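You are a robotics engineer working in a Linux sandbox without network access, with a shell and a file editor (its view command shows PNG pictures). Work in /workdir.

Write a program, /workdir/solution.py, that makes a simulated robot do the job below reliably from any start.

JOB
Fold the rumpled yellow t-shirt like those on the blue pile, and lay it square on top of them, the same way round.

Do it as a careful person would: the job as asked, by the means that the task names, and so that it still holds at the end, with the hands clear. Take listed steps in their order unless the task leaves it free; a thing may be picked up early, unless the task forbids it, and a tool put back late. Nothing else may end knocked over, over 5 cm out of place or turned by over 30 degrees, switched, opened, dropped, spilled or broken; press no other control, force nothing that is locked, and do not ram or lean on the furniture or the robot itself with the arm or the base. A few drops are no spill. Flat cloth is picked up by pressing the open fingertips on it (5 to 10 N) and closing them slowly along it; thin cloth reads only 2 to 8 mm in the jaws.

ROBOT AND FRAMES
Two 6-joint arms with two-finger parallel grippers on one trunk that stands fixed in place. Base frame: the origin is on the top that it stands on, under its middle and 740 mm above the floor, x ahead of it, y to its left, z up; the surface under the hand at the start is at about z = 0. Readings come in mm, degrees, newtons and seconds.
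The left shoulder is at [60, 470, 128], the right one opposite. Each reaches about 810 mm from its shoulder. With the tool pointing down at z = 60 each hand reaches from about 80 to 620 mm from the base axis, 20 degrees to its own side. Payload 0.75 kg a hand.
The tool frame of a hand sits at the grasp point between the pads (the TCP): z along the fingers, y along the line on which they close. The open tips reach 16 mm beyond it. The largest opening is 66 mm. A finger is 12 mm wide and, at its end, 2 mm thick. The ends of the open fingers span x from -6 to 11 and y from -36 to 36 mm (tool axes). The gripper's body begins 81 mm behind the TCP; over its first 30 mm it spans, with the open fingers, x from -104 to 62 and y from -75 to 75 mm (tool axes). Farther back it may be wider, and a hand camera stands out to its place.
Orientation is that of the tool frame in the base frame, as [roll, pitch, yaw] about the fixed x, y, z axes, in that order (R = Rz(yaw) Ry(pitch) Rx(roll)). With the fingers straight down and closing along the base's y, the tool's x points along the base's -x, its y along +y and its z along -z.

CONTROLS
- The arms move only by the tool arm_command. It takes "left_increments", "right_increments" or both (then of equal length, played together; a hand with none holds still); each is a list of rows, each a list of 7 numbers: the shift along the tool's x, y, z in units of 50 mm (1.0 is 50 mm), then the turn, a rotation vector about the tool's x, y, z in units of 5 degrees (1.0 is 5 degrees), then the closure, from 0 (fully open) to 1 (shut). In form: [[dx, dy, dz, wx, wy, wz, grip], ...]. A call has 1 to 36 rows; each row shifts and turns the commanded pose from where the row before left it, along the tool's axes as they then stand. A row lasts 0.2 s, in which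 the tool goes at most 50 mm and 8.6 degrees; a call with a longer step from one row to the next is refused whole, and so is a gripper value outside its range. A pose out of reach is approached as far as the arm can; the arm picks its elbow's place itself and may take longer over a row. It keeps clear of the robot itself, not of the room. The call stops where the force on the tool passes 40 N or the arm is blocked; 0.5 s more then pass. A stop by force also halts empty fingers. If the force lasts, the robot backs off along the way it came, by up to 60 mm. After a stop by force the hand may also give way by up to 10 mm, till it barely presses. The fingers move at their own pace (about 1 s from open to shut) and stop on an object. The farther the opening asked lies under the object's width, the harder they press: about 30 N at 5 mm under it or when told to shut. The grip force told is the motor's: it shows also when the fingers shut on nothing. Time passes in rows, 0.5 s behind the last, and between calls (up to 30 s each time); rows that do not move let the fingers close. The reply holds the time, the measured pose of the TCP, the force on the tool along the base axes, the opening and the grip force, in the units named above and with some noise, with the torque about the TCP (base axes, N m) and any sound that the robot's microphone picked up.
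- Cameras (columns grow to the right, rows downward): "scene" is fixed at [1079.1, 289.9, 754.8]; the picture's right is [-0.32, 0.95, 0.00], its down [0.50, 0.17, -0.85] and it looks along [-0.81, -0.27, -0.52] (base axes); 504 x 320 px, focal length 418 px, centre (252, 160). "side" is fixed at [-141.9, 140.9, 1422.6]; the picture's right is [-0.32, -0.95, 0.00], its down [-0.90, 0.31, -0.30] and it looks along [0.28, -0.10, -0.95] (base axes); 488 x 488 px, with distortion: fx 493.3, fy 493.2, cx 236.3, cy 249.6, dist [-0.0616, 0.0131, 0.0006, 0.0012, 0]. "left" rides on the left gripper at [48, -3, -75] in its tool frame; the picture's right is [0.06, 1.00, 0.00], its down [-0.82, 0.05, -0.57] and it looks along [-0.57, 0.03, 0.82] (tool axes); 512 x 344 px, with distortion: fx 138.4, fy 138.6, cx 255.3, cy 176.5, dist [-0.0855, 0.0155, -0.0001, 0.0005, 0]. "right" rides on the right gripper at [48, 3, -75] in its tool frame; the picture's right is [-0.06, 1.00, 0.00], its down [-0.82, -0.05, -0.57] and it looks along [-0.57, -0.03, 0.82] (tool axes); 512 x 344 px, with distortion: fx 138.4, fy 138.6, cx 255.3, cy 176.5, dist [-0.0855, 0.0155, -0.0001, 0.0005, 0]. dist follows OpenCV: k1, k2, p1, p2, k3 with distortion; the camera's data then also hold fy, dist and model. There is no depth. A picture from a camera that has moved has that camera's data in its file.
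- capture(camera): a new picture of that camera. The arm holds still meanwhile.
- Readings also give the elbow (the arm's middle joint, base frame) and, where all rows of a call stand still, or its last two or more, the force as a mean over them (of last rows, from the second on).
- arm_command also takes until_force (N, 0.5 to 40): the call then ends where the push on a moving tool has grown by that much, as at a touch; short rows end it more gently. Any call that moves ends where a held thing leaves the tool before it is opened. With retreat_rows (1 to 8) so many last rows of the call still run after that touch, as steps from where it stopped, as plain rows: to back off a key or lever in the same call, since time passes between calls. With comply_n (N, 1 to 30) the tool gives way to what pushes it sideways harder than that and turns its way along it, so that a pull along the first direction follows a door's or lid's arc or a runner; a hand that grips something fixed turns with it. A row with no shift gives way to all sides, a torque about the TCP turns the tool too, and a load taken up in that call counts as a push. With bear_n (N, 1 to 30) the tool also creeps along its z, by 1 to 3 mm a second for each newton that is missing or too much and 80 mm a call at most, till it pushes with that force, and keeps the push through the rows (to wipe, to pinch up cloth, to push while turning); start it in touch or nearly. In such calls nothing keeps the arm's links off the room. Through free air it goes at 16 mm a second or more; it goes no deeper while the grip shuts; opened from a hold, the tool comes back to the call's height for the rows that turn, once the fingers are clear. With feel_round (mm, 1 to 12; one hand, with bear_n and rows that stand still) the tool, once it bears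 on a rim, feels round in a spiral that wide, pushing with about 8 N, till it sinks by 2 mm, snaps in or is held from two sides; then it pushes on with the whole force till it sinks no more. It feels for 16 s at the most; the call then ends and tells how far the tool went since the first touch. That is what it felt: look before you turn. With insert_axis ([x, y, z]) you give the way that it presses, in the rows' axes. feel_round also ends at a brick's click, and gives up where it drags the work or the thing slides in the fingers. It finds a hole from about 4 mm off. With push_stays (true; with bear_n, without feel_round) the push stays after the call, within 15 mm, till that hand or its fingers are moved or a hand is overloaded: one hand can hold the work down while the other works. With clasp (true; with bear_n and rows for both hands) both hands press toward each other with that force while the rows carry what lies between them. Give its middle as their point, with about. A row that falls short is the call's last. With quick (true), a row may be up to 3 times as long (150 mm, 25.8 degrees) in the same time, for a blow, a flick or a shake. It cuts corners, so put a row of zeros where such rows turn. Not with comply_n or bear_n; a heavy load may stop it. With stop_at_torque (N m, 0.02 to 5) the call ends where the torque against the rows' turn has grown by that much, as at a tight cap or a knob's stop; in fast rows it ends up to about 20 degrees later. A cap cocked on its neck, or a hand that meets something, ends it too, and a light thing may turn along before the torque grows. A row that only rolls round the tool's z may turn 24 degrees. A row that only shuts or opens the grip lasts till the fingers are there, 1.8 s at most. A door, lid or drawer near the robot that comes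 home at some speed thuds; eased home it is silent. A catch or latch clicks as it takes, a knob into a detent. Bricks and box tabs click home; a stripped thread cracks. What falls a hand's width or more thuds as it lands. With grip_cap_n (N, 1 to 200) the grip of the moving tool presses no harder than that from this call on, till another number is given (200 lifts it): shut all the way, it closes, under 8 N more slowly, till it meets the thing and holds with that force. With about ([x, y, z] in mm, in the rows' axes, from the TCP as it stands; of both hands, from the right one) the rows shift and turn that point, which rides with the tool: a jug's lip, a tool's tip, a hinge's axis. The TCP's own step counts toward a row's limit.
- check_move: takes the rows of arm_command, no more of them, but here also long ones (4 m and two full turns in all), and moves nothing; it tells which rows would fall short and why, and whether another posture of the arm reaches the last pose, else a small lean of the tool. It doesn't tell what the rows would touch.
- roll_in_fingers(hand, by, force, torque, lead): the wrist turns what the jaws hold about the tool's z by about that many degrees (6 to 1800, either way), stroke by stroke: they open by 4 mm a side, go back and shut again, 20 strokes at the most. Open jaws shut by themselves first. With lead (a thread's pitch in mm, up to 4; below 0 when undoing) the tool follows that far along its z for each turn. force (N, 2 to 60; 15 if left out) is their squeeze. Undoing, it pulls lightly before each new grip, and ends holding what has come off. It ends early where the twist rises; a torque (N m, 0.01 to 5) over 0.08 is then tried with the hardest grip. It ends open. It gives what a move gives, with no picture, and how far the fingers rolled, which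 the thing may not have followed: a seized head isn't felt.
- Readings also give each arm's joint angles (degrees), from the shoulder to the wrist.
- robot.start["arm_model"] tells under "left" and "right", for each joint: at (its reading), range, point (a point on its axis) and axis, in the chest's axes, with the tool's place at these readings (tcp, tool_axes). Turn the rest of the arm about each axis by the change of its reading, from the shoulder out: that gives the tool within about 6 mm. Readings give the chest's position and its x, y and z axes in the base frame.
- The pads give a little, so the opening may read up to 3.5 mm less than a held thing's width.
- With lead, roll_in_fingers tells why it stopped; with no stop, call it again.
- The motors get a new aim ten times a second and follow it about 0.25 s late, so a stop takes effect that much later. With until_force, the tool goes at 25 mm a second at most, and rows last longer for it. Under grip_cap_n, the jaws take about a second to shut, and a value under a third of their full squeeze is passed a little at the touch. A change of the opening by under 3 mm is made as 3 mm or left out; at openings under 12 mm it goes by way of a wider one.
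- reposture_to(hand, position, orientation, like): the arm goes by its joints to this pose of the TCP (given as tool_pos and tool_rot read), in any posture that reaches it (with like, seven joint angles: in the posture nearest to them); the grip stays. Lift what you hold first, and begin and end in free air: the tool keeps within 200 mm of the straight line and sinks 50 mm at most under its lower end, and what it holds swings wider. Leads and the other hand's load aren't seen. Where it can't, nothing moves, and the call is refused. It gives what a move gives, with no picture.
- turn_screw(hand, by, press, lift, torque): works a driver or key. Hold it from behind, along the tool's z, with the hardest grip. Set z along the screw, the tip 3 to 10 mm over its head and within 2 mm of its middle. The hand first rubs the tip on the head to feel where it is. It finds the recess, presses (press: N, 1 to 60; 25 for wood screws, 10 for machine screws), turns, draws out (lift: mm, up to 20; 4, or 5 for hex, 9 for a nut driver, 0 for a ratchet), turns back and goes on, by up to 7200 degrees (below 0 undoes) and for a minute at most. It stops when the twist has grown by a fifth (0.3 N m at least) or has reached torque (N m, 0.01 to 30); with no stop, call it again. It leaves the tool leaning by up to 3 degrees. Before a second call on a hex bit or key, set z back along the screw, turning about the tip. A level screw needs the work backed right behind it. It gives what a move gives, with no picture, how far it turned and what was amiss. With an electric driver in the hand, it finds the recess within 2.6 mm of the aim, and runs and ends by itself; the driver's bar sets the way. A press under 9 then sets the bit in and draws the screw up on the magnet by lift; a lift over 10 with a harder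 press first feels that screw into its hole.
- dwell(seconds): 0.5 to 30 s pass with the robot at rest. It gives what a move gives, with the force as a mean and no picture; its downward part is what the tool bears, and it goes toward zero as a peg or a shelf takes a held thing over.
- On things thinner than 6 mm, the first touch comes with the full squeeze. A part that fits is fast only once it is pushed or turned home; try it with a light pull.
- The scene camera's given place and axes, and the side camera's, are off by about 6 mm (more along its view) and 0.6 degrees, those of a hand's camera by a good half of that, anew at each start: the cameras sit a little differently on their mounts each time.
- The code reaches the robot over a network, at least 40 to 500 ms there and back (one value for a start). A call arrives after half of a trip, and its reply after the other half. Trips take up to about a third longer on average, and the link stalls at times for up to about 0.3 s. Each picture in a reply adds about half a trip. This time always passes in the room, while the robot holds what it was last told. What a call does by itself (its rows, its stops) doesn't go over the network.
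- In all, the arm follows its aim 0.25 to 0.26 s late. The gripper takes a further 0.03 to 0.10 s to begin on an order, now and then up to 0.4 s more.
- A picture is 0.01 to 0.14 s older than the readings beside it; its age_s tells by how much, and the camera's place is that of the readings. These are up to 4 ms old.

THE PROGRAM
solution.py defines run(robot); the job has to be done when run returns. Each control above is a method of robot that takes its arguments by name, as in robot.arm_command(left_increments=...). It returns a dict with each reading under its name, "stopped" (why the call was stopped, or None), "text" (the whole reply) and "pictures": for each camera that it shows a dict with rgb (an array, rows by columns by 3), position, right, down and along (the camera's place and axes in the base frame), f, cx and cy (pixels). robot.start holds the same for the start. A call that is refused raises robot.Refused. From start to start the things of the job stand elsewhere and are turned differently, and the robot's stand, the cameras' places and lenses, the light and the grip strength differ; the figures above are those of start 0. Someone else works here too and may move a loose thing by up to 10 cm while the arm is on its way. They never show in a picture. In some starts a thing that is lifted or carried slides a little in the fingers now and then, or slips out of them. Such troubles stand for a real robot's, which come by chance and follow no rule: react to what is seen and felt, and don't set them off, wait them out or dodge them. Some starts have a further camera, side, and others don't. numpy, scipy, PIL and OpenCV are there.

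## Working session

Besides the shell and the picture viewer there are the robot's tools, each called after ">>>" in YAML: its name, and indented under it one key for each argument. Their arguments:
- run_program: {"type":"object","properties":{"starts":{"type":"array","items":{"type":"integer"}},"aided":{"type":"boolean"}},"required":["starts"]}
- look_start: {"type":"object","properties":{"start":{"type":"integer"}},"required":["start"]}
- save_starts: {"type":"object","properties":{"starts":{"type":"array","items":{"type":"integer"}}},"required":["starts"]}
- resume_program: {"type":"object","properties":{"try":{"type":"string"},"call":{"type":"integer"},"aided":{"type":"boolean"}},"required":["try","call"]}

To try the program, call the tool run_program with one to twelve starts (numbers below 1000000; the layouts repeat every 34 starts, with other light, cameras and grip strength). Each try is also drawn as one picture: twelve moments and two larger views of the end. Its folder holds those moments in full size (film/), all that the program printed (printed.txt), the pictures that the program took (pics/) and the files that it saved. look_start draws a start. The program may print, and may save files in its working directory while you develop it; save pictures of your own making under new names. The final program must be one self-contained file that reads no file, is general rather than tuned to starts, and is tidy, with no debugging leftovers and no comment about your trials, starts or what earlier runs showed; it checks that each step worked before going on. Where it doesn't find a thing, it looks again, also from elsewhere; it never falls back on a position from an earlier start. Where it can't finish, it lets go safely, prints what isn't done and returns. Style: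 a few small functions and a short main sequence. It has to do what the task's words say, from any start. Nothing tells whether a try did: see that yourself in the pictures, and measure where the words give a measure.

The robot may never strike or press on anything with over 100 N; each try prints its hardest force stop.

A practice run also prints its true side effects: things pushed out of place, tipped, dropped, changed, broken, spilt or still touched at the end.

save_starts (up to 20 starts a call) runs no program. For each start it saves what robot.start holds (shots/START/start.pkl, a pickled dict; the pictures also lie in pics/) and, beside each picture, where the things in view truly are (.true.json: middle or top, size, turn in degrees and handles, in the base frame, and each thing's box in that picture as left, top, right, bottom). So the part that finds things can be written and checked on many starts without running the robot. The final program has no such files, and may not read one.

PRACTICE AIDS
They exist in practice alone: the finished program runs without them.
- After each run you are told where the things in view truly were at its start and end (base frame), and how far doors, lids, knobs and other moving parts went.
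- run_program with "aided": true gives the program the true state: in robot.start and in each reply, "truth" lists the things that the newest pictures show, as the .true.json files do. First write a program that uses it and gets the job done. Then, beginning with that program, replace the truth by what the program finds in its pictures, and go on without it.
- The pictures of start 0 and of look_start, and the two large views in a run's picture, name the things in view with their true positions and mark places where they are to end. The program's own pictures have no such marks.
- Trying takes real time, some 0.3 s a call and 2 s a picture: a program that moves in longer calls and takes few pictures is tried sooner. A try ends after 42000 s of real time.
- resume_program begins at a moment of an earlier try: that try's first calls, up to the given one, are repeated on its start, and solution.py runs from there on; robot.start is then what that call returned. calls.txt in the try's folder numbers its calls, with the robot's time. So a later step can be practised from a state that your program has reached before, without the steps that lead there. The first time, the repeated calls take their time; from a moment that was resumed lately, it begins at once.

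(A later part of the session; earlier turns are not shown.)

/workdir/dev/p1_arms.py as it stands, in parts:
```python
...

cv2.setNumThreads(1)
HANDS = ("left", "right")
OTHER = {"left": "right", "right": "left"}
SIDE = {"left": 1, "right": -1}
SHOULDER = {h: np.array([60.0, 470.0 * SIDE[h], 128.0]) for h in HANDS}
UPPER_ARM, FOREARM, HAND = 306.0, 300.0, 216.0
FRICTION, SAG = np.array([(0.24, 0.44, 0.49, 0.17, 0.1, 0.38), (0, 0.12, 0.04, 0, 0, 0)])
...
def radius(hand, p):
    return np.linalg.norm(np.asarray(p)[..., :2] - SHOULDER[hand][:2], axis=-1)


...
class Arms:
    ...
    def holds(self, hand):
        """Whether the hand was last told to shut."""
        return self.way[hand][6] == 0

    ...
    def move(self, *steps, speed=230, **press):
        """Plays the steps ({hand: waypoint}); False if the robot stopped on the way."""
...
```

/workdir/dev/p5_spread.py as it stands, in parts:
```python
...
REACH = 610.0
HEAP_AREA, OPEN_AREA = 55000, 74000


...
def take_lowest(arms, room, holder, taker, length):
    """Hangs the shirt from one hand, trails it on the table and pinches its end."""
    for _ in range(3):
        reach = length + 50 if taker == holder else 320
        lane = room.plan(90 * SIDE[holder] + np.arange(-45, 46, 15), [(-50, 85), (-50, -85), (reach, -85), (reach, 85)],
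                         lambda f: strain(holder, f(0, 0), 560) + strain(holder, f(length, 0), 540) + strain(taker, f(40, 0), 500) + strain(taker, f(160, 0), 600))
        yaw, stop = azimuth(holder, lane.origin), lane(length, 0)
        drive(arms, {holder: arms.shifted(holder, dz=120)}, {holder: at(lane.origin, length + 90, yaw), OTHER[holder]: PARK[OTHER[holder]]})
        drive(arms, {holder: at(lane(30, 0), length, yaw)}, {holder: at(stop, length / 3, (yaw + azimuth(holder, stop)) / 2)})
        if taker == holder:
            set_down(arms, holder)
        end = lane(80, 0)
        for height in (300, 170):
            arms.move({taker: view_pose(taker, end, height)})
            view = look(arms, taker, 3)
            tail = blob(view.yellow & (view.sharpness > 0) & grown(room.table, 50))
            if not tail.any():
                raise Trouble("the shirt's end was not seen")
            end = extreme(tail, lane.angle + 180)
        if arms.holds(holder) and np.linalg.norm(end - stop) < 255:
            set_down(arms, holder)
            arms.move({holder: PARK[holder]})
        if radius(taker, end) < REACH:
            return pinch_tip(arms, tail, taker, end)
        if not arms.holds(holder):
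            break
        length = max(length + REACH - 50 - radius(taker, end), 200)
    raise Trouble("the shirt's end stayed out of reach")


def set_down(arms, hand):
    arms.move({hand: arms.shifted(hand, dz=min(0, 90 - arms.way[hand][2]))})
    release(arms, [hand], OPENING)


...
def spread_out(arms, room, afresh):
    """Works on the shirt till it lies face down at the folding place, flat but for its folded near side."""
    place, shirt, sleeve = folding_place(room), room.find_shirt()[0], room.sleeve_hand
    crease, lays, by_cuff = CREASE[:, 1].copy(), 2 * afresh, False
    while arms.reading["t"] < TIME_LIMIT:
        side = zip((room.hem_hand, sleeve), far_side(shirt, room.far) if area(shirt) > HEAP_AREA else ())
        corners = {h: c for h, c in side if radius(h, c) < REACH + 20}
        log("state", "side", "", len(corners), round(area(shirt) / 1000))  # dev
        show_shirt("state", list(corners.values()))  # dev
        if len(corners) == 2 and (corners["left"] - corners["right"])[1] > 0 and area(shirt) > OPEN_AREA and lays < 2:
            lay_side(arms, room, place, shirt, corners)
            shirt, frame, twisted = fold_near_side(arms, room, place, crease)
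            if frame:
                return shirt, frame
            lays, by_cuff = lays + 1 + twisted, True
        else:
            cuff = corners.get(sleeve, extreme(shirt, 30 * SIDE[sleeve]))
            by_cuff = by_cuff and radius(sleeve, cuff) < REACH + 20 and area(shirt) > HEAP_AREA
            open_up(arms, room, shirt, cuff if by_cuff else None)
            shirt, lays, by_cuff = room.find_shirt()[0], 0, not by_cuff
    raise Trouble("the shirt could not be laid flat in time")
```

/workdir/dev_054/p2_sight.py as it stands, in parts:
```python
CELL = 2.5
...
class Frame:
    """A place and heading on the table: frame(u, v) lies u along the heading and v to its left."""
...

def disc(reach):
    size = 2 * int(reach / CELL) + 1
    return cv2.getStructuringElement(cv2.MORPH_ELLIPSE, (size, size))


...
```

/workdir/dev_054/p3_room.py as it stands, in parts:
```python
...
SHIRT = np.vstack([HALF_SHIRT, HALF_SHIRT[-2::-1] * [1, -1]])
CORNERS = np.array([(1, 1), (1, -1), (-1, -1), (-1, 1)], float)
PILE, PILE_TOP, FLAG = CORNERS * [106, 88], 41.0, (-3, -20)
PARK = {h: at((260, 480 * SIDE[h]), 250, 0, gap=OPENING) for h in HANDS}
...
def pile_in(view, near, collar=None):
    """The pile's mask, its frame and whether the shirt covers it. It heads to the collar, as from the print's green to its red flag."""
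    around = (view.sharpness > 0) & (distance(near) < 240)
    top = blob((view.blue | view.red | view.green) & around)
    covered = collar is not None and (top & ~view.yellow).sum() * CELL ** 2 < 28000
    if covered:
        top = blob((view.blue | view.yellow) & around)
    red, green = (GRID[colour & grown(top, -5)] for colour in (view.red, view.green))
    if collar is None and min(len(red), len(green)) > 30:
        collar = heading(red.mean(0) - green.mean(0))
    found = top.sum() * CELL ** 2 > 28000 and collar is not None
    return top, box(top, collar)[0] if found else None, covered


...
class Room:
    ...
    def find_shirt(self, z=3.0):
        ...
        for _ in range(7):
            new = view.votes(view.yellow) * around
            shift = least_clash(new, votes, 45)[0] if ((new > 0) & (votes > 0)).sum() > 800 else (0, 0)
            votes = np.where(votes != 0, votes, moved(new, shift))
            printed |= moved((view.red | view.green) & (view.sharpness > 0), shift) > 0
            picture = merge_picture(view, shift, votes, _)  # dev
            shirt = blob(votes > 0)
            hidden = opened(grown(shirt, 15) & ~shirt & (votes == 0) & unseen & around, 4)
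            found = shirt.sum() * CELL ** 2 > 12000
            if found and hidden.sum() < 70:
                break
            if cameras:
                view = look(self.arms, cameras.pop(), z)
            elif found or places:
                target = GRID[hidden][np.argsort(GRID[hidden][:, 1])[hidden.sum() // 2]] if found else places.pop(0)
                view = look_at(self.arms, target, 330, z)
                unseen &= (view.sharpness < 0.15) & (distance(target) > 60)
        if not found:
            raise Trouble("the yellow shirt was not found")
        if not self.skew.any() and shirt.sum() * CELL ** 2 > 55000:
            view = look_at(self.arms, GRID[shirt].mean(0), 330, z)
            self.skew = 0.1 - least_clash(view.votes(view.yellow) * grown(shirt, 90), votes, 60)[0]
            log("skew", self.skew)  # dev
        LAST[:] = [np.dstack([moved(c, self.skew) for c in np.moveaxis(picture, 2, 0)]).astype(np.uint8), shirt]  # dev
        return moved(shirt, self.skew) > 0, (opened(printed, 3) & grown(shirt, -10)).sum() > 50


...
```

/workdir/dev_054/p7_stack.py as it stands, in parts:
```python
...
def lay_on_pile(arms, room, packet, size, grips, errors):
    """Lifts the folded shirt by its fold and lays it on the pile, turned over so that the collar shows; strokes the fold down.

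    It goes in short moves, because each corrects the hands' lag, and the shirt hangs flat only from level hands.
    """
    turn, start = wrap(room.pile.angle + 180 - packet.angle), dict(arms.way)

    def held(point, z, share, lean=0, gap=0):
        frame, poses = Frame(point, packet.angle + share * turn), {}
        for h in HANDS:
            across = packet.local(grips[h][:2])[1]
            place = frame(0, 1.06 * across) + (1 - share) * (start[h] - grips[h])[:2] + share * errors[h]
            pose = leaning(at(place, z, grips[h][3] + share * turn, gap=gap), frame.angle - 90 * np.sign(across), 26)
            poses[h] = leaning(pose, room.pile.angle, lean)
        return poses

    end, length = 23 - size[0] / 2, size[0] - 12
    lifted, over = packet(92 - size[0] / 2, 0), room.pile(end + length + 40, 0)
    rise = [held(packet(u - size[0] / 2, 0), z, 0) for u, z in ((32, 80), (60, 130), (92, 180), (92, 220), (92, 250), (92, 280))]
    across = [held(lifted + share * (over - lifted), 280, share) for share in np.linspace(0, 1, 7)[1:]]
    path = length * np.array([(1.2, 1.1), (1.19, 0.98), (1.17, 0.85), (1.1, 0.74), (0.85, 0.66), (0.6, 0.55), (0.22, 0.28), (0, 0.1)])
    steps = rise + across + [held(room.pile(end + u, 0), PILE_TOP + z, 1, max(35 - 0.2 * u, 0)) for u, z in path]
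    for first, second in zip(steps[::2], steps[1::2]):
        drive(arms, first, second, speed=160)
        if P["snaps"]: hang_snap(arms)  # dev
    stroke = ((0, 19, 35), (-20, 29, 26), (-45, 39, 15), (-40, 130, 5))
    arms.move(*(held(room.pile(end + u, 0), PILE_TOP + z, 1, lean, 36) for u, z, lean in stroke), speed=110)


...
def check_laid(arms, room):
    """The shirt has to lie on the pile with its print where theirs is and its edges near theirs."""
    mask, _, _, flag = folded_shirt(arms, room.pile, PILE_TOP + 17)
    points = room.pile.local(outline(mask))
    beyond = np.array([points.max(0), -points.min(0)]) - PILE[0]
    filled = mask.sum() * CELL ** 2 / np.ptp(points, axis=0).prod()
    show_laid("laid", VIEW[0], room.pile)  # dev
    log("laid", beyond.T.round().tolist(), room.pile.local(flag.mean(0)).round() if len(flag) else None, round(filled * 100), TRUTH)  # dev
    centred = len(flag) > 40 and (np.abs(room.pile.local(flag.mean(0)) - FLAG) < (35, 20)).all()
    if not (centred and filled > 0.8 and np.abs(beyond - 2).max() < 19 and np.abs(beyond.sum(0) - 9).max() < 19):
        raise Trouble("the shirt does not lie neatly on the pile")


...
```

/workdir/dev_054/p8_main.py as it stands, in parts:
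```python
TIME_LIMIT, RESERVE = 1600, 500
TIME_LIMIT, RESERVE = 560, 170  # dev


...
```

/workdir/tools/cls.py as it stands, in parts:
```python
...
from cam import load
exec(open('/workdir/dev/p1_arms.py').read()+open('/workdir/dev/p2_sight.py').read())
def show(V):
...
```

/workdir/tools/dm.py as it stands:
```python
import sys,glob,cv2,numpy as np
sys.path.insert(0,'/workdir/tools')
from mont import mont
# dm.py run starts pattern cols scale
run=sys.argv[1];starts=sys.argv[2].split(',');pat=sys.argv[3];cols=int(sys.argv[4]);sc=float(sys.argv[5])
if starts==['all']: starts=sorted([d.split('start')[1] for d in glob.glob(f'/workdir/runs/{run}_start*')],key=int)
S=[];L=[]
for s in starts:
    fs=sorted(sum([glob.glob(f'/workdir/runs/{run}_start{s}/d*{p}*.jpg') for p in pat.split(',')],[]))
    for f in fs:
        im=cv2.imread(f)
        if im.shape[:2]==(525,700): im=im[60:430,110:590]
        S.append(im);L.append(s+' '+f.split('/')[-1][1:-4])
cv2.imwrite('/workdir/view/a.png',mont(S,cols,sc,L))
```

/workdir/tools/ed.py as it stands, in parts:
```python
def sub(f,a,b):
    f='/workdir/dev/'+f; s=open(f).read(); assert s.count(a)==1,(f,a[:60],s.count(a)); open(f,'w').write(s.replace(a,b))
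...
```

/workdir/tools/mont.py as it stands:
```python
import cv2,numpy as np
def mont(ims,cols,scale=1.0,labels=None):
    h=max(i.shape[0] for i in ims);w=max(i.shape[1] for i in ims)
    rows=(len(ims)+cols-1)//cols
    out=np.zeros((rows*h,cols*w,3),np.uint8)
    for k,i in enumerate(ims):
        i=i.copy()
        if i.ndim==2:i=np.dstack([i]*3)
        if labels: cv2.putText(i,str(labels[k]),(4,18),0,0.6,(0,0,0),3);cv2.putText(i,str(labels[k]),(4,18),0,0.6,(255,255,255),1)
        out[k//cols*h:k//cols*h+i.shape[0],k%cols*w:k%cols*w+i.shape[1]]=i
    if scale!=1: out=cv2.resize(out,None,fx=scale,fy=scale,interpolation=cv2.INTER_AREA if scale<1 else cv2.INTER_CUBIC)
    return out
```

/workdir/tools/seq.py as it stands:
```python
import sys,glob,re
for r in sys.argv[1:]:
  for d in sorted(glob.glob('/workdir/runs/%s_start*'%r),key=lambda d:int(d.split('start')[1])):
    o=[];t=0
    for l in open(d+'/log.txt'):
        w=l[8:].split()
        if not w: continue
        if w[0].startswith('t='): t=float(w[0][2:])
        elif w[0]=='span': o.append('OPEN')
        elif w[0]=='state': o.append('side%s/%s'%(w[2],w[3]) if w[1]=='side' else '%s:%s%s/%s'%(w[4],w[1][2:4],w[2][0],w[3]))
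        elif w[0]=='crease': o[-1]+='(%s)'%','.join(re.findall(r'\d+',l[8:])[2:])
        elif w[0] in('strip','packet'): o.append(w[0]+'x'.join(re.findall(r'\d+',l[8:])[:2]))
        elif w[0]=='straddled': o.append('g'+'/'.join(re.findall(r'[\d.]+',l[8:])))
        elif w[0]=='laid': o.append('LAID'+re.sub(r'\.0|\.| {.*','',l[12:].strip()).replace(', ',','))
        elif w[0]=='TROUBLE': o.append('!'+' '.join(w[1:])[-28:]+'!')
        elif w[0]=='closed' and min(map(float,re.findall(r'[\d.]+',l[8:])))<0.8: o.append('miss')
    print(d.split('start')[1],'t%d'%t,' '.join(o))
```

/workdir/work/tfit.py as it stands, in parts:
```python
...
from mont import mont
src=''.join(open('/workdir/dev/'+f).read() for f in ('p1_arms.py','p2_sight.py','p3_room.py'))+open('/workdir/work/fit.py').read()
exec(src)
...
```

```bash
cd /workdir && python - <<'E'
import sys
sys.path.insert(0,'tools')
from ed import sub, func
sub('p5_spread.py','''        if arms.holds(holder) and np.linalg.norm(end - stop) < 255:
            set_down(arms, holder)
            arms.move({holder: PARK[holder]})
''','''            if arms.holds(holder) and np.linalg.norm(end - stop) < 245:
                set_down(arms, holder)
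                arms.move({holder: PARK[holder]})
''')
sub('p2_sight.py','''def disc(reach):''','''def area(mask):
    return mask.sum() * CELL ** 2


def disc(reach):''')
sub('p3_room.py','(top & ~view.yellow).sum() * CELL ** 2 < 28000','area(top & ~view.yellow) < 28000')
sub('p3_room.py','top.sum() * CELL ** 2 > 28000','area(top) > 28000')
sub('p3_room.py','shirt.sum() * CELL ** 2 > 12000','area(shirt) > 12000')
sub('p3_room.py','shirt.sum() * CELL ** 2 > 55000','area(shirt) > HEAP_AREA')
sub('p5_spread.py','HEAP_AREA, OPEN_AREA = 55000, 74000\n','')
sub('p3_room.py','CORNERS = np.array','HEAP_AREA, OPEN_AREA = 55000, 74000\nCORNERS = np.array')
sub('p7_stack.py','mask.sum() * CELL ** 2 / np.ptp','area(mask) / np.ptp')
sub('p7_stack.py','np.abs(beyond - 2).max() < 19 and np.abs(beyond.sum(0) - 9).max() < 19','np.abs(beyond - 3).max() < 20 and np.abs(beyond.sum(0) - 11).max() < 21')
sub('p7_stack.py','''    end, length = 23 - size[0] / 2, size[0] - 12
    lifted, over = packet(92 - size[0] / 2, 0), room.pile(end + length + 40, 0)
''','''    end, length = Frame(room.pile(23 - size[0] / 2, -5 * room.far), room.pile.angle), size[0] - 12
    lifted, over = packet(92 - size[0] / 2, 0), end(length + 40, 0)
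''')
sub('p7_stack.py','[held(room.pile(end + u, 0), PILE_TOP + z, 1, max','[held(end(u, 0), PILE_TOP + z, 1, max')
sub('p7_stack.py','(held(room.pile(end + u, 0), PILE_TOP + z, 1, lean, 36)','(held(end(u, 0), PILE_TOP + z, 1, lean, 36)')
sub('p8_main.py','TIME_LIMIT, RESERVE = 560, 170  # dev\n','')
E
grep -n -B6 "hands would meet" runs/054_start279/log.txt | cut -c1-170; python tools/build.py; for s in 0 3; do timeout 500 python tools/sim.py $s 2>&1 | tail -3 & done; wait
```

```text
218-[ 4487] t=343.8 | r [210, 133, 183] e[3, -3, 4] w63.5 F[-2, -6, 0]  
219-[ 4490] plan [162.5 -75. ] 90 32
220-[ 4600] t=348.6 | l [162, -68, 305] e[1, 2, -3] w9.8 F[-2, 10, -7] | r [262, -489, 261] e[1, 2, -6] w63.5 F[-2, 0, -3]  
221-[ 4688] t=350.8 | l [164, 116, 80] e[1, -6, -4] w9.8 F[2, -6, -1]  
222-[ 4745] t=353.7 | r [150, -69, 313] e[-2, 0, -3] w63.5 F[-1, -5, -4]  
223-[ 4807] t=356.2 | r [191, 52, 178] e[-6, 2, 4] w64.0 F[-5, -7, -1]  
224:[ 4814] TROUBLE the hands would meet
--
248-[ 5572] t=396.3 | r [182, 171, 182] e[2, 1, 3] w63.5 F[-2, -7, 0]  
249-[ 5581] plan [162.5 -75. ] 90 32
250-[ 5783] t=401.3 | l [162, -69, 309] e[1, 1, 2] w12.5 F[-2, 10, -7] | r [261, -493, 259] e[-1, -1, -8] w63.5 F[-3, -1, -4]  
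251-[ 5872] t=403.6 | l [166, 120, 80] e[4, -2, -4] w12.5 F[1, -6, -2]  
252-[ 5947] t=406.4 | r [151, -69, 317] e[-1, 0, 0] w63.5 F[-1, -4, -4]  
253-[ 6022] t=409.6 | r [194, 51, 182] e[0, 3, 8] w66.0 F[-1, 0, 2]  
254:[ 6026] TROUBLE the hands would meet
1309 lines
 pile [117. 203.] 181 None None None
The shirt is folded and lies on the pile.
3 t=247
 pile [ 418. -366.] 44 None None None
The shirt is folded and lies on the pile.
0 t=274
```

```bash
cd /workdir && python - <<'E'
import sys
sys.path.insert(0,'tools')
from ed import sub, func
sub('p5_spread.py','if arms.holds(holder) and np.linalg.norm(end - stop) < 245:','if arms.holds(holder) and np.linalg.norm(end - stop) < 245 and radius(taker, end) < REACH:')
s=open('dev/p1_arms.py').read()
open('dev/p1_arms.py','w').write('''"""Folds the rumpled yellow t-shirt and lays it on the blue pile.

The shirt is opened by hanging it from its lowest points, drawn flat face down, folded in at both
sides and then in two. The pile is slid within reach of both hands, gets the shirt, and is slid back.
Lengths are in millimetres and angles in degrees, in the base frame.
"""
'''+s.replace('cv2.setNumThreads(1)\nHANDS','cv2.setNumThreads(1)\n\n\n# Moving the arms\n\nHANDS'))
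for f,t in (('p2_sight','Reading the pictures'),('p3_room','Finding the table, the pile and the shirt'),('p4_grip','Gripping cloth'),('p5_spread','Spreading the shirt out'),('p6_fold','Folding it'),('p7_stack','Laying it on the pile'),('p8_main','The job')):
    s=open('dev/%s.py'%f).read()
    assert s.startswith('\n\n')
    open('dev/%s.py'%f,'w').write('\n\n# %s\n\n'%t+s[2:])
E
sed -n '/^def take_lowest/,/^def set_down/p' dev/p5_spread.py; python tools/build.py; rm -rf dev_060; cp -r dev dev_060; python - <<'E'
A=(0,1,2,5,6,9,10,13,15,18,19,25,31);C=(3,12,21,26,27,28)
for s in (306,311,315,321,325,313,322,330,339,318,332,334): print(s,s%34,'A' if s%34 in A else 'C' if s%34 in C else 'B',end='; ')
E
df -h /workdir | tail -1
```

```text
def take_lowest(arms, room, holder, taker, length):
    """Hangs the shirt from one hand, trails it on the table and pinches its end."""
    for _ in range(3):
        reach = length + 50 if taker == holder else 320
        lane = room.plan(90 * SIDE[holder] + np.arange(-45, 46, 15), [(-50, 85), (-50, -85), (reach, -85), (reach, 85)],
                         lambda f: strain(holder, f(0, 0), 560) + strain(holder, f(length, 0), 540) + strain(taker, f(40, 0), 500) + strain(taker, f(160, 0), 600))
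        yaw, stop = azimuth(holder, lane.origin), lane(length, 0)
        drive(arms, {holder: arms.shifted(holder, dz=120)}, {holder: at(lane.origin, length + 90, yaw), OTHER[holder]: PARK[OTHER[holder]]})
        drive(arms, {holder: at(lane(30, 0), length, yaw)}, {holder: at(stop, length / 3, (yaw + azimuth(holder, stop)) / 2)})
        if taker == holder:
            set_down(arms, holder)
        end = lane(80, 0)
        for height in (300, 170):
            arms.move({taker: view_pose(taker, end, height)})
            view = look(arms, taker, 3)
            tail = blob(view.yellow & (view.sharpness > 0) & grown(room.table, 50))
            if not tail.any():
                raise Trouble("the shirt's end was not seen")
            end = extreme(tail, lane.angle + 180)
            if arms.holds(holder) and np.linalg.norm(end - stop) < 245 and radius(taker, end) < REACH:
                set_down(arms, holder)
                arms.move({holder: PARK[holder]})
        if radius(taker, end) < REACH:
            return pinch_tip(arms, tail, taker, end)
        if not arms.holds(holder):
            break
        length = max(length + REACH - 50 - radius(taker, end), 200)
    raise Trouble("the shirt's end stayed out of reach")


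def set_down(arms, hand):
1333 lines
306 0 A; 311 5 A; 315 9 A; 321 15 A; 325 19 A; 313 7 B; 322 16 B; 330 24 B; 339 33 B; 318 12 C; 332 26 C; 334 28 C; /dev/vda        252G  4.7G   77G   6% /
```

>>> run_program:
  starts: [306,311,315,321,325,313,322,330,339,318,332,334]
  aided: false

```text
start 306: the program ran to its end; ended at 1646 s after 721 calls; force stops 0; side effects: none; picture: runs/060_start306/film.png
truly, at the start (base frame, mm): yellow t-shirt middle [85.0, -151.0, 28.0], its own corners (two of the hem, then the upper outer ends) [[40.0, -199.0, 2.0], [131.0, -213.0, 2.0], [169.0, -199.0, 1.0], [-8.0, -152.0, 1.0]], the middle of its top edge [149.0, -72.0, 2.0], 20% lying open; folded blue t-shirt middle [415.0, -370.0, 31.0], turned -44.0 degrees; folded blue t-shirt middle [420.0, -377.0, 10.0], turned -46.0 degrees
truly, at the end (base frame, mm): yellow t-shirt middle [302.0, 50.0, 9.0], its own corners (two of the hem, then the upper outer ends) [[288.0, -158.0, 5.0], [353.0, -162.0, 11.0], [463.0, 126.0, 4.0], [328.0, 174.0, 7.0]], the middle of its top edge [254.0, 233.0, 2.0], 69% lying open; folded blue t-shirt middle [415.0, -370.0, 31.0], turned -44.0 degrees; folded blue t-shirt middle [420.0, -377.0, 10.0], turned -46.0 degrees
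Not done: the shirt could not be laid flat in time.

start 311: the program ran to its end; ended at 1289 s after 628 calls; force stops 0; side effects: none; picture: runs/060_start311/film.png
truly, at the start (base frame, mm): yellow t-shirt middle [155.0, -196.0, 28.0], its own corners (two of the hem, then the upper outer ends) [[91.0, -207.0, 2.0], [154.0, -274.0, 2.0], [193.0, -285.0, 1.0], [81.0, -140.0, 1.0]], the middle of its top edge [254.0, -173.0, 2.0], 20% lying open; folded blue t-shirt middle [485.0, -441.0, 31.0], turned -44.0 degrees; folded blue t-shirt middle [491.0, -448.0, 10.0], turned -46.0 degrees
truly, at the end (base frame, mm): yellow t-shirt middle [467.0, -441.0, 55.0], its own corners (two of the hem, then the upper outer ends) [[502.0, -344.0, 51.0], [553.0, -400.0, 49.0], [476.0, -370.0, 65.0], [514.0, -453.0, 50.0]], the middle of its top edge [539.0, -353.0, 44.0], 26% lying open; folded blue t-shirt middle [480.0, -437.0, 31.0], turned -47.0 degrees; folded blue t-shirt middle [486.0, -440.0, 10.0], turned -47.0 degrees
The shirt is folded and lies on the pile.

start 315: the program ran to its end; ended at 1175 s after 577 calls; force stops 0; side effects: none; picture: runs/060_start315/film.png
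truly, at the start (base frame, mm): yellow t-shirt middle [180.0, -195.0, 28.0], its own corners (two of the hem, then the upper outer ends) [[125.0, -229.0, 2.0], [208.0, -267.0, 2.0], [249.0, -263.0, 1.0], [90.0, -171.0, 1.0]], the middle of its top edge [263.0, -135.0, 2.0], 21% lying open; folded blue t-shirt middle [485.0, -441.0, 31.0], turned -44.0 degrees; folded blue t-shirt middle [491.0, -448.0, 10.0], turned -46.0 degrees
truly, at the end (base frame, mm): yellow t-shirt middle [487.0, -426.0, 55.0], its own corners (two of the hem, then the upper outer ends) [[521.0, -317.0, 57.0], [590.0, -401.0, 43.0], [490.0, -358.0, 63.0], [543.0, -452.0, 51.0]], the middle of its top edge [569.0, -350.0, 45.0], 26% lying open; folded blue t-shirt middle [480.0, -438.0, 31.0], turned -46.0 degrees; folded blue t-shirt middle [484.0, -439.0, 10.0], turned -46.0 degrees
Not done: the shirt does not lie neatly on the pile.

start 321: the program ran to its end; ended at 1073 s after 515 calls; force stops 0; side effects: sale tee is still touched; picture: runs/060_start321/film.png
truly, at the start (base frame, mm): yellow t-shirt middle [279.0, -155.0, 28.0], its own corners (two of the hem, then the upper outer ends) [[214.0, -161.0, 2.0], [272.0, -232.0, 2.0], [310.0, -247.0, 1.0], [208.0, -94.0, 1.0]], the middle of its top edge [380.0, -138.0, 2.0], 21% lying open; folded blue t-shirt middle [521.0, -476.0, 31.0], turned -44.0 degrees; folded blue t-shirt middle [526.0, -483.0, 10.0], turned -46.0 degrees
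truly, at the end (base frame, mm): yellow t-shirt middle [184.0, 315.0, 35.0], its own corners (two of the hem, then the upper outer ends) [[169.0, 398.0, 13.0], [165.0, 394.0, 45.0], [216.0, 313.0, 8.0], [141.0, 362.0, 35.0]], the middle of its top edge [164.0, 396.0, 2.0], 16% lying open; folded blue t-shirt middle [513.0, -465.0, 31.0], turned -46.0 degrees; folded blue t-shirt middle [516.0, -467.0, 10.0], turned -46.0 degrees
Not done: a hand was held up.

start 325: the program ran to its end; ended at 776 s after 375 calls; force stops 0; side effects: none; picture: runs/060_start325/film.png
truly, at the start (base frame, mm): yellow t-shirt middle [183.0, -193.0, 28.0], its own corners (two of the hem, then the upper outer ends) [[141.0, -244.0, 2.0], [233.0, -252.0, 2.0], [270.0, -235.0, 1.0], [90.0, -202.0, 1.0]], the middle of its top edge [241.0, -110.0, 2.0], 21% lying open; folded blue t-shirt middle [485.0, -441.0, 31.0], turned -44.0 degrees; folded blue t-shirt middle [491.0, -447.0, 10.0], turned -46.0 degrees
truly, at the end (base frame, mm): yellow t-shirt middle [478.0, -438.0, 56.0], its own corners (two of the hem, then the upper outer ends) [[498.0, -312.0, 46.0], [562.0, -410.0, 47.0], [483.0, -362.0, 69.0], [535.0, -450.0, 53.0]], the middle of its top edge [551.0, -354.0, 43.0], 27% lying open; folded blue t-shirt middle [480.0, -433.0, 31.0], turned -44.0 degrees; folded blue t-shirt middle [483.0, -436.0, 10.0], turned -46.0 degrees
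The shirt is folded and lies on the pile.

start 313: the program ran to its end; ended at 289 s after 164 calls; force stops 0; side effects: none; picture: runs/060_start313/film.png
truly, at the start (base frame, mm): yellow t-shirt middle [284.0, 148.0, 28.0], its own corners (two of the hem, then the upper outer ends) [[325.0, 97.0, 2.0], [353.0, 184.0, 2.0], [344.0, 224.0, 1.0], [272.0, 55.0, 1.0]], the middle of its top edge [215.0, 223.0, 2.0], 21% lying open; folded blue t-shirt middle [512.0, 414.0, 31.0], turned 46.0 degrees; folded blue t-shirt middle [518.0, 420.0, 10.0], turned 44.0 degrees; sale sign middle [332.0, 658.0, 71.0], turned 45.0 degrees
truly, at the end (base frame, mm): yellow t-shirt middle [510.0, 400.0, 54.0], its own corners (two of the hem, then the upper outer ends) [[401.0, 434.0, 49.0], [477.0, 510.0, 51.0], [443.0, 393.0, 53.0], [495.0, 463.0, 60.0]], the middle of its top edge [446.0, 487.0, 47.0], 26% lying open; sale sign middle [332.0, 658.0, 71.0], turned 45.0 degrees; folded blue t-shirt middle [507.0, 398.0, 31.0], turned 46.0 degrees; folded blue t-shirt middle [512.0, 403.0, 10.0], turned 45.0 degrees
The shirt is folded and lies on the pile.

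start 322: the program ran to its end; ended at 350 s after 186 calls; force stops 0; side effects: none; picture: runs/060_start322/film.png
truly, at the start (base frame, mm): yellow t-shirt middle [270.0, 119.0, 28.0], its own corners (two of the hem, then the upper outer ends) [[322.0, 80.0, 2.0], [327.0, 172.0, 2.0], [309.0, 208.0, 1.0], [282.0, 27.0, 1.0]], the middle of its top edge [184.0, 174.0, 2.0], 20% lying open; folded blue t-shirt middle [512.0, 414.0, 31.0], turned 46.0 degrees; sale sign middle [332.0, 658.0, 71.0], turned 45.0 degrees; folded blue t-shirt middle [518.0, 420.0, 10.0], turned 44.0 degrees
truly, at the end (base frame, mm): yellow t-shirt middle [515.0, 406.0, 54.0], its own corners (two of the hem, then the upper outer ends) [[419.0, 446.0, 43.0], [495.0, 518.0, 51.0], [440.0, 397.0, 59.0], [520.0, 475.0, 55.0]], the middle of its top edge [448.0, 495.0, 43.0], 26% lying open; sale sign middle [332.0, 658.0, 71.0], turned 45.0 degrees; folded blue t-shirt middle [506.0, 413.0, 31.0], turned 43.0 degrees; folded blue t-shirt middle [511.0, 417.0, 10.0], turned 43.0 degrees
The shirt is folded and lies on the pile.

start 330: the program ran to its end; ended at 660 s after 292 calls; force stops 0; side effects: none; picture: runs/060_start330/film.png
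truly, at the start (base frame, mm): yellow t-shirt middle [278.0, 99.0, 28.0], its own corners (two of the hem, then the upper outer ends) [[330.0, 59.0, 2.0], [335.0, 151.0, 2.0], [317.0, 187.0, 1.0], [289.0, 6.0, 1.0]], the middle of its top edge [192.0, 154.0, 2.0], 20% lying open; folded blue t-shirt middle [512.0, 414.0, 31.0], turned 46.0 degrees; folded blue t-shirt middle [518.0, 420.0, 10.0], turned 44.0 degrees; sale sign middle [332.0, 658.0, 71.0], turned 45.0 degrees
truly, at the end (base frame, mm): yellow t-shirt middle [504.0, 406.0, 57.0], its own corners (two of the hem, then the upper outer ends) [[401.0, 442.0, 54.0], [499.0, 504.0, 44.0], [433.0, 409.0, 51.0], [511.0, 481.0, 67.0]], the middle of its top edge [434.0, 487.0, 43.0], 26% lying open; sale sign middle [332.0, 658.0, 71.0], turned 45.0 degrees; folded blue t-shirt middle [503.0, 402.0, 31.0], turned 44.0 degrees; folded blue t-shirt middle [509.0, 407.0, 10.0], turned 43.0 degrees
The shirt is folded and lies on the pile.

start 339: the program ran to its end; ended at 1612 s after 722 calls; force stops 0; side effects: none; picture: runs/060_start339/film.png
truly, at the start (base frame, mm): yellow t-shirt middle [259.0, 135.0, 28.0], its own corners (two of the hem, then the upper outer ends) [[267.0, 70.0, 2.0], [336.0, 131.0, 2.0], [349.0, 169.0, 1.0], [201.0, 62.0, 1.0]], the middle of its top edge [239.0, 235.0, 2.0], 21% lying open; folded blue t-shirt middle [512.0, 414.0, 31.0], turned 46.0 degrees; folded blue t-shirt middle [518.0, 420.0, 10.0], turned 44.0 degrees; sale sign middle [332.0, 658.0, 71.0], turned 45.0 degrees
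truly, at the end (base frame, mm): yellow t-shirt middle [222.0, -25.0, 6.0], its own corners (two of the hem, then the upper outer ends) [[320.0, 60.0, 2.0], [58.0, 134.0, 19.0], [85.0, -150.0, 11.0], [472.0, -81.0, 12.0]], the middle of its top edge [249.0, -211.0, 2.0], 78% lying open; sale sign middle [332.0, 658.0, 71.0], turned 45.0 degrees; folded blue t-shirt middle [512.0, 414.0, 31.0], turned 46.0 degrees; folded blue t-shirt middle [518.0, 420.0, 10.0], turned 44.0 degrees
Not done: the shirt could not be laid flat in time.

start 318: the program ran to its end; ended at 1283 s after 568 calls; force stops 0; side effects: none; picture: runs/060_start318/film.png
truly, at the start (base frame, mm): yellow t-shirt middle [222.0, -190.0, 28.0], its own corners (two of the hem, then the upper outer ends) [[282.0, -216.0, 2.0], [266.0, -126.0, 2.0], [240.0, -95.0, 1.0], [254.0, -277.0, 1.0]], the middle of its top edge [126.0, -155.0, 2.0], 20% lying open; folded blue t-shirt middle [219.0, 205.0, 31.0], turned 91.0 degrees; folded blue t-shirt middle [220.0, 213.0, 10.0], turned 89.0 degrees
truly, at the end (base frame, mm): yellow t-shirt middle [263.0, -120.0, 8.0], its own corners (two of the hem, then the upper outer ends) [[257.0, 99.0, 7.0], [270.0, 104.0, 26.0], [213.0, -230.0, 26.0], [310.0, -254.0, 11.0]], the middle of its top edge [267.0, -315.0, 2.0], 48% lying open; folded blue t-shirt middle [219.0, 205.0, 31.0], turned 91.0 degrees; folded blue t-shirt middle [220.0, 213.0, 10.0], turned 89.0 degrees
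Not done: the sides did not stay folded.

start 332: the program ran to its end; ended at 116 s after 101 calls; force stops 0; side effects: none; picture: runs/060_start332/film.png
truly, at the start (base frame, mm): yellow t-shirt middle [134.0, -257.0, 28.0], its own corners (two of the hem, then the upper outer ends) [[199.0, -267.0, 2.0], [160.0, -184.0, 2.0], [127.0, -161.0, 1.0], [188.0, -334.0, 1.0]], the middle of its top edge [33.0, -248.0, 2.0], 20% lying open
truly, at the end (base frame, mm): yellow t-shirt middle [134.0, -257.0, 28.0], its own corners (two of the hem, then the upper outer ends) [[199.0, -267.0, 2.0], [160.0, -184.0, 2.0], [127.0, -161.0, 1.0], [188.0, -334.0, 1.0]], the middle of its top edge [33.0, -248.0, 2.0], 20% lying open; folded blue t-shirt middle [119.0, 205.0, 31.0], turned 91.0 degrees; folded blue t-shirt middle [120.0, 213.0, 10.0], turned 89.0 degrees
Not done: the right hand cannot reach [ 194. -435.  274.].

start 334: the program ran to its end; ended at 125 s after 125 calls; force stops 0; side effects: none; picture: runs/060_start334/film.png
truly, at the start (base frame, mm): yellow t-shirt middle [193.0, -248.0, 28.0], its own corners (two of the hem, then the upper outer ends) [[258.0, -260.0, 2.0], [221.0, -176.0, 2.0], [188.0, -152.0, 1.0], [245.0, -326.0, 1.0]], the middle of its top edge [92.0, -238.0, 2.0], 20% lying open
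truly, at the end (base frame, mm): yellow t-shirt middle [193.0, -248.0, 28.0], its own corners (two of the hem, then the upper outer ends) [[258.0, -260.0, 2.0], [221.0, -176.0, 2.0], [188.0, -152.0, 1.0], [245.0, -326.0, 1.0]], the middle of its top edge [92.0, -238.0, 2.0], 20% lying open; folded blue t-shirt middle [119.0, 205.0, 31.0], turned 91.0 degrees; folded blue t-shirt middle [120.0, 213.0, 10.0], turned 89.0 degrees
Not done: the right hand cannot reach [ 176. -359.  330.].
```

```bash
cd /workdir
python tools/seq.py 060
```

```text
306 t1646 side0/38 OPEN side2/87 0:97d/8+13 1:96u/16+14(100,88) 2:96d/7+22(93,88) strip425x173 packet199x164 !he size of those on the pile! side0/37 OPEN side2/73 OPEN side1/61 OPEN side0/77 OPEN side0/103 OPEN side2/72 OPEN side2/87 0:87u/25+55 side2/122 0:89d/58+23 1:86u/27+24 side2/88 OPEN side2/94 0:94u/26+9 1:97d/12+16(105,85) 2:96u/4+20(75,92) 3:95d/19+17(77,67) 4:95u/3+27(85,100) 5:95d/17+30 6:96u/5+28(77,83) side2/108 OPEN side0/98 OPEN side0/85 OPEN side0/108 OPEN side0/109 OPEN side0/111 OPEN side2/95 0:83u/94+19 side2/116 OPEN side2/93 0:87u/45+20 side2/114 0:93d/22+42 1:88u/80+34 !uld not be laid flat in time!
311 t1288 side0/29 OPEN side0/79 OPEN side2/103 0:97d/5+31 1:96u/6+26(84,71) 2:96d/3+29(75,87) strip422x175 packet208x178 g7.0/6.8 LAID[[24,-17],[5,3]] [ 30 -28] 91 !s not lie neatly on the pile! side0/43 miss OPEN side1/61 OPEN side0/68 OPEN side0/68 OPEN side0/91 OPEN side2/58 !a hand was held up! side2/58 OPEN side0/52 miss OPEN side1/60 OPEN side2/74 0:95u/6+11 1:93d/10+58 2:96u/3+20(80,73) 3:95d/7+32(80,84) strip424x183 packet211x183 g8.5/7.2 LAID[[6,2],[13,1]] [  7 -28] 91
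313 t288 side0/29 OPEN side2/84 0:95u/16+11 1:95d/12+2(86,93) strip427x176 packet206x180 g8.3/8.1 LAID[[10,-1],[5,20]] [ -1 -34] 87
315 t1175 side0/30 OPEN side0/51 OPEN side2/88 0:90d/42+19 1:97u/8+6(108,88) 2:95d/4+52 3:97u/2+17(58,79) 4:95d/7+44 5:96u/3+23(76,76) 6:94d/4+48 side2/105 OPEN side0/86 OPEN side2/83 0:92d/26+11 1:96u/4+8(76,99) 2:96d/5+15(79,82) strip424x175 packet202x175 g3.6/7.0 g6.7/7.2 LAID[[25,-18],[16,1]] [ 27 -33] 85 !s not lie neatly on the pile! side0/56 OPEN side0/82 OPEN side1/108 OPEN side2/104 0:94u/16+12 1:97d/7+8(93,85) strip421x180 packet202x182 g6.0/6.7 LAID[[30,-17],[8,10]] [ 29 -25] 86 !s not lie neatly on the pile!
318 t1282 side0/36 OPEN side2/81 0:84u/32+16 side2/115 0:93d/12+53 1:95u/8+30(74,98) 2:94d/7+53 3:93u/5+39 4:92d/0+53 5:92u/4+51 6:91d/6+65 side0/102 OPEN side2/83 0:89d/38+27 1:82u/41+56 side2/81 OPEN side2/95 0:79u/50+16 side2/103 0:91d/5+51 1:91u/5+69 2:92d/4+55 3:9u/5+79 4:93d/3+48 5:90u/7+63 6:91d/2+63 side2/96 OPEN side2/88 0:84d/27+15 side2/116 0:89u/18+10 1:92d/13+33 2:92u/11+21 3:75d/67+135 side1/73 OPEN side1/99 OPEN side1/113 OPEN side2/82 0:96u/10+8 1:96d/4+18(91,95) strip455x188 !he sides did not stay folded!
321 t1072 side0/30 OPEN side2/89 0:97d/5+3 1:96u/5+3(63,89) 2:96d/1+10(76,88) strip428x165 packet207x169 g8.6/7.3 LAID[[19,7],[0,16]] [ 10 -30] 75 !s not lie neatly on the pile! side0/41 miss !the shirt did not fall open! side0/28 miss OPEN side2/73 OPEN side0/50 OPEN side2/65 OPEN side2/88 0:90d/18+3 1:97u/8+2(88,107) 2:96d/0+2(65,85) strip425x159 packet217x158 !he size of those on the pile! side0/34 miss !the shirt's end was not seen! !annot reach [158. 548. 268.]! !a hand was held up! !a hand was held up! !annot reach [153. 573. 272.]! !a hand was held up! !annot reach [160. 550. 268.]! !annot reach [162.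 551. 268.]! !a hand was held up!
322 t349 side0/35 OPEN side2/92 0:94u/23+7 1:97d/7+13(95,110) 2:95u/8+11(70,78) 3:95d/6+12(86,92) strip434x170 packet210x178 g7.7/7.7 LAID[[3,8],[5,9]] [ -1 -19] 89
325 t775 side0/30 OPEN side0/66 OPEN side0/88 OPEN side1/56 OPEN side2/74 OPEN side2/96 0:92u/12+13 1:92d/22+34 2:95u/4+40 3:91d/32+74 4:92u/3+57 5:91d/8+70 6:90u/6+64 side2/94 OPEN side2/95 0:92u/11+15 1:97d/12+16(72,80) strip421x188 packet206x191 g8.1/7.4 LAID[[11,3],[1,10]] [ 17 -33] 89
330 t659 side0/30 OPEN side1/111 OPEN side0/93 OPEN side0/93 OPEN side1/109 OPEN side2/85 0:92u/15+11 1:96d/17+15(88,77) strip420x174 packet208x182 g8.5/8.1 LAID[[11,1],[5,6]] [ 11 -13] 89
332 t115 !not reach [ 194. -435. 274.]! !not reach [ 194. -435. 274.]! !not reach [ 181. -392. 293.]! !not reach [ 181. -392. 293.]! !not reach [ 186. -427. 278.]! !not reach [ 183. -386. 296.]! !not reach [ 185. -430. 277.]! !not reach [ 183. -386. 296.]! !not reach [ 185. -430. 277.]! !not reach [ 183. -386. 296.]! !not reach [ 185. -430. 277.]! !not reach [ 194. -435. 274.]!
334 t124 !not reach [ 167. -348. 330.]! !not reach [ 156. -353. 330.]! !not reach [ 161. -373. 330.]! !not reach [ 176. -359. 330.]! !not reach [ 112. -324. 330.]! !not reach [ 123. -328. 330.]! !not reach [ 154. -354. 330.]! !not reach [ 178. -362. 330.]! !not reach [ 149. -356. 330.]! !not reach [ 151. -350. 330.]! !not reach [ 164. -348. 330.]! !not reach [ 176. -359. 330.]!
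339 t1611 side0/29 OPEN side1/113 OPEN side0/95 OPEN side0/89 OPEN side1/108 OPEN side1/109 OPEN side0/93 OPEN side0/99 OPEN side1/108 OPEN side1/105 OPEN side0/98 OPEN side0/89 OPEN side1/107 OPEN side1/116 OPEN side0/94 OPEN side0/93 OPEN side1/108 OPEN side1/109 OPEN side0/91 OPEN side0/68 OPEN side1/108 OPEN side2/97 0:86u/86+15 !uld not be laid flat in time!
```

```bash
cd /workdir && python tools/dm.py 060 339,330 state 6 0.75 && cp view/a.png view/b.png && python tools/dm.py 060 318 state,strip 6 0.75
```

```text
(no output)
```

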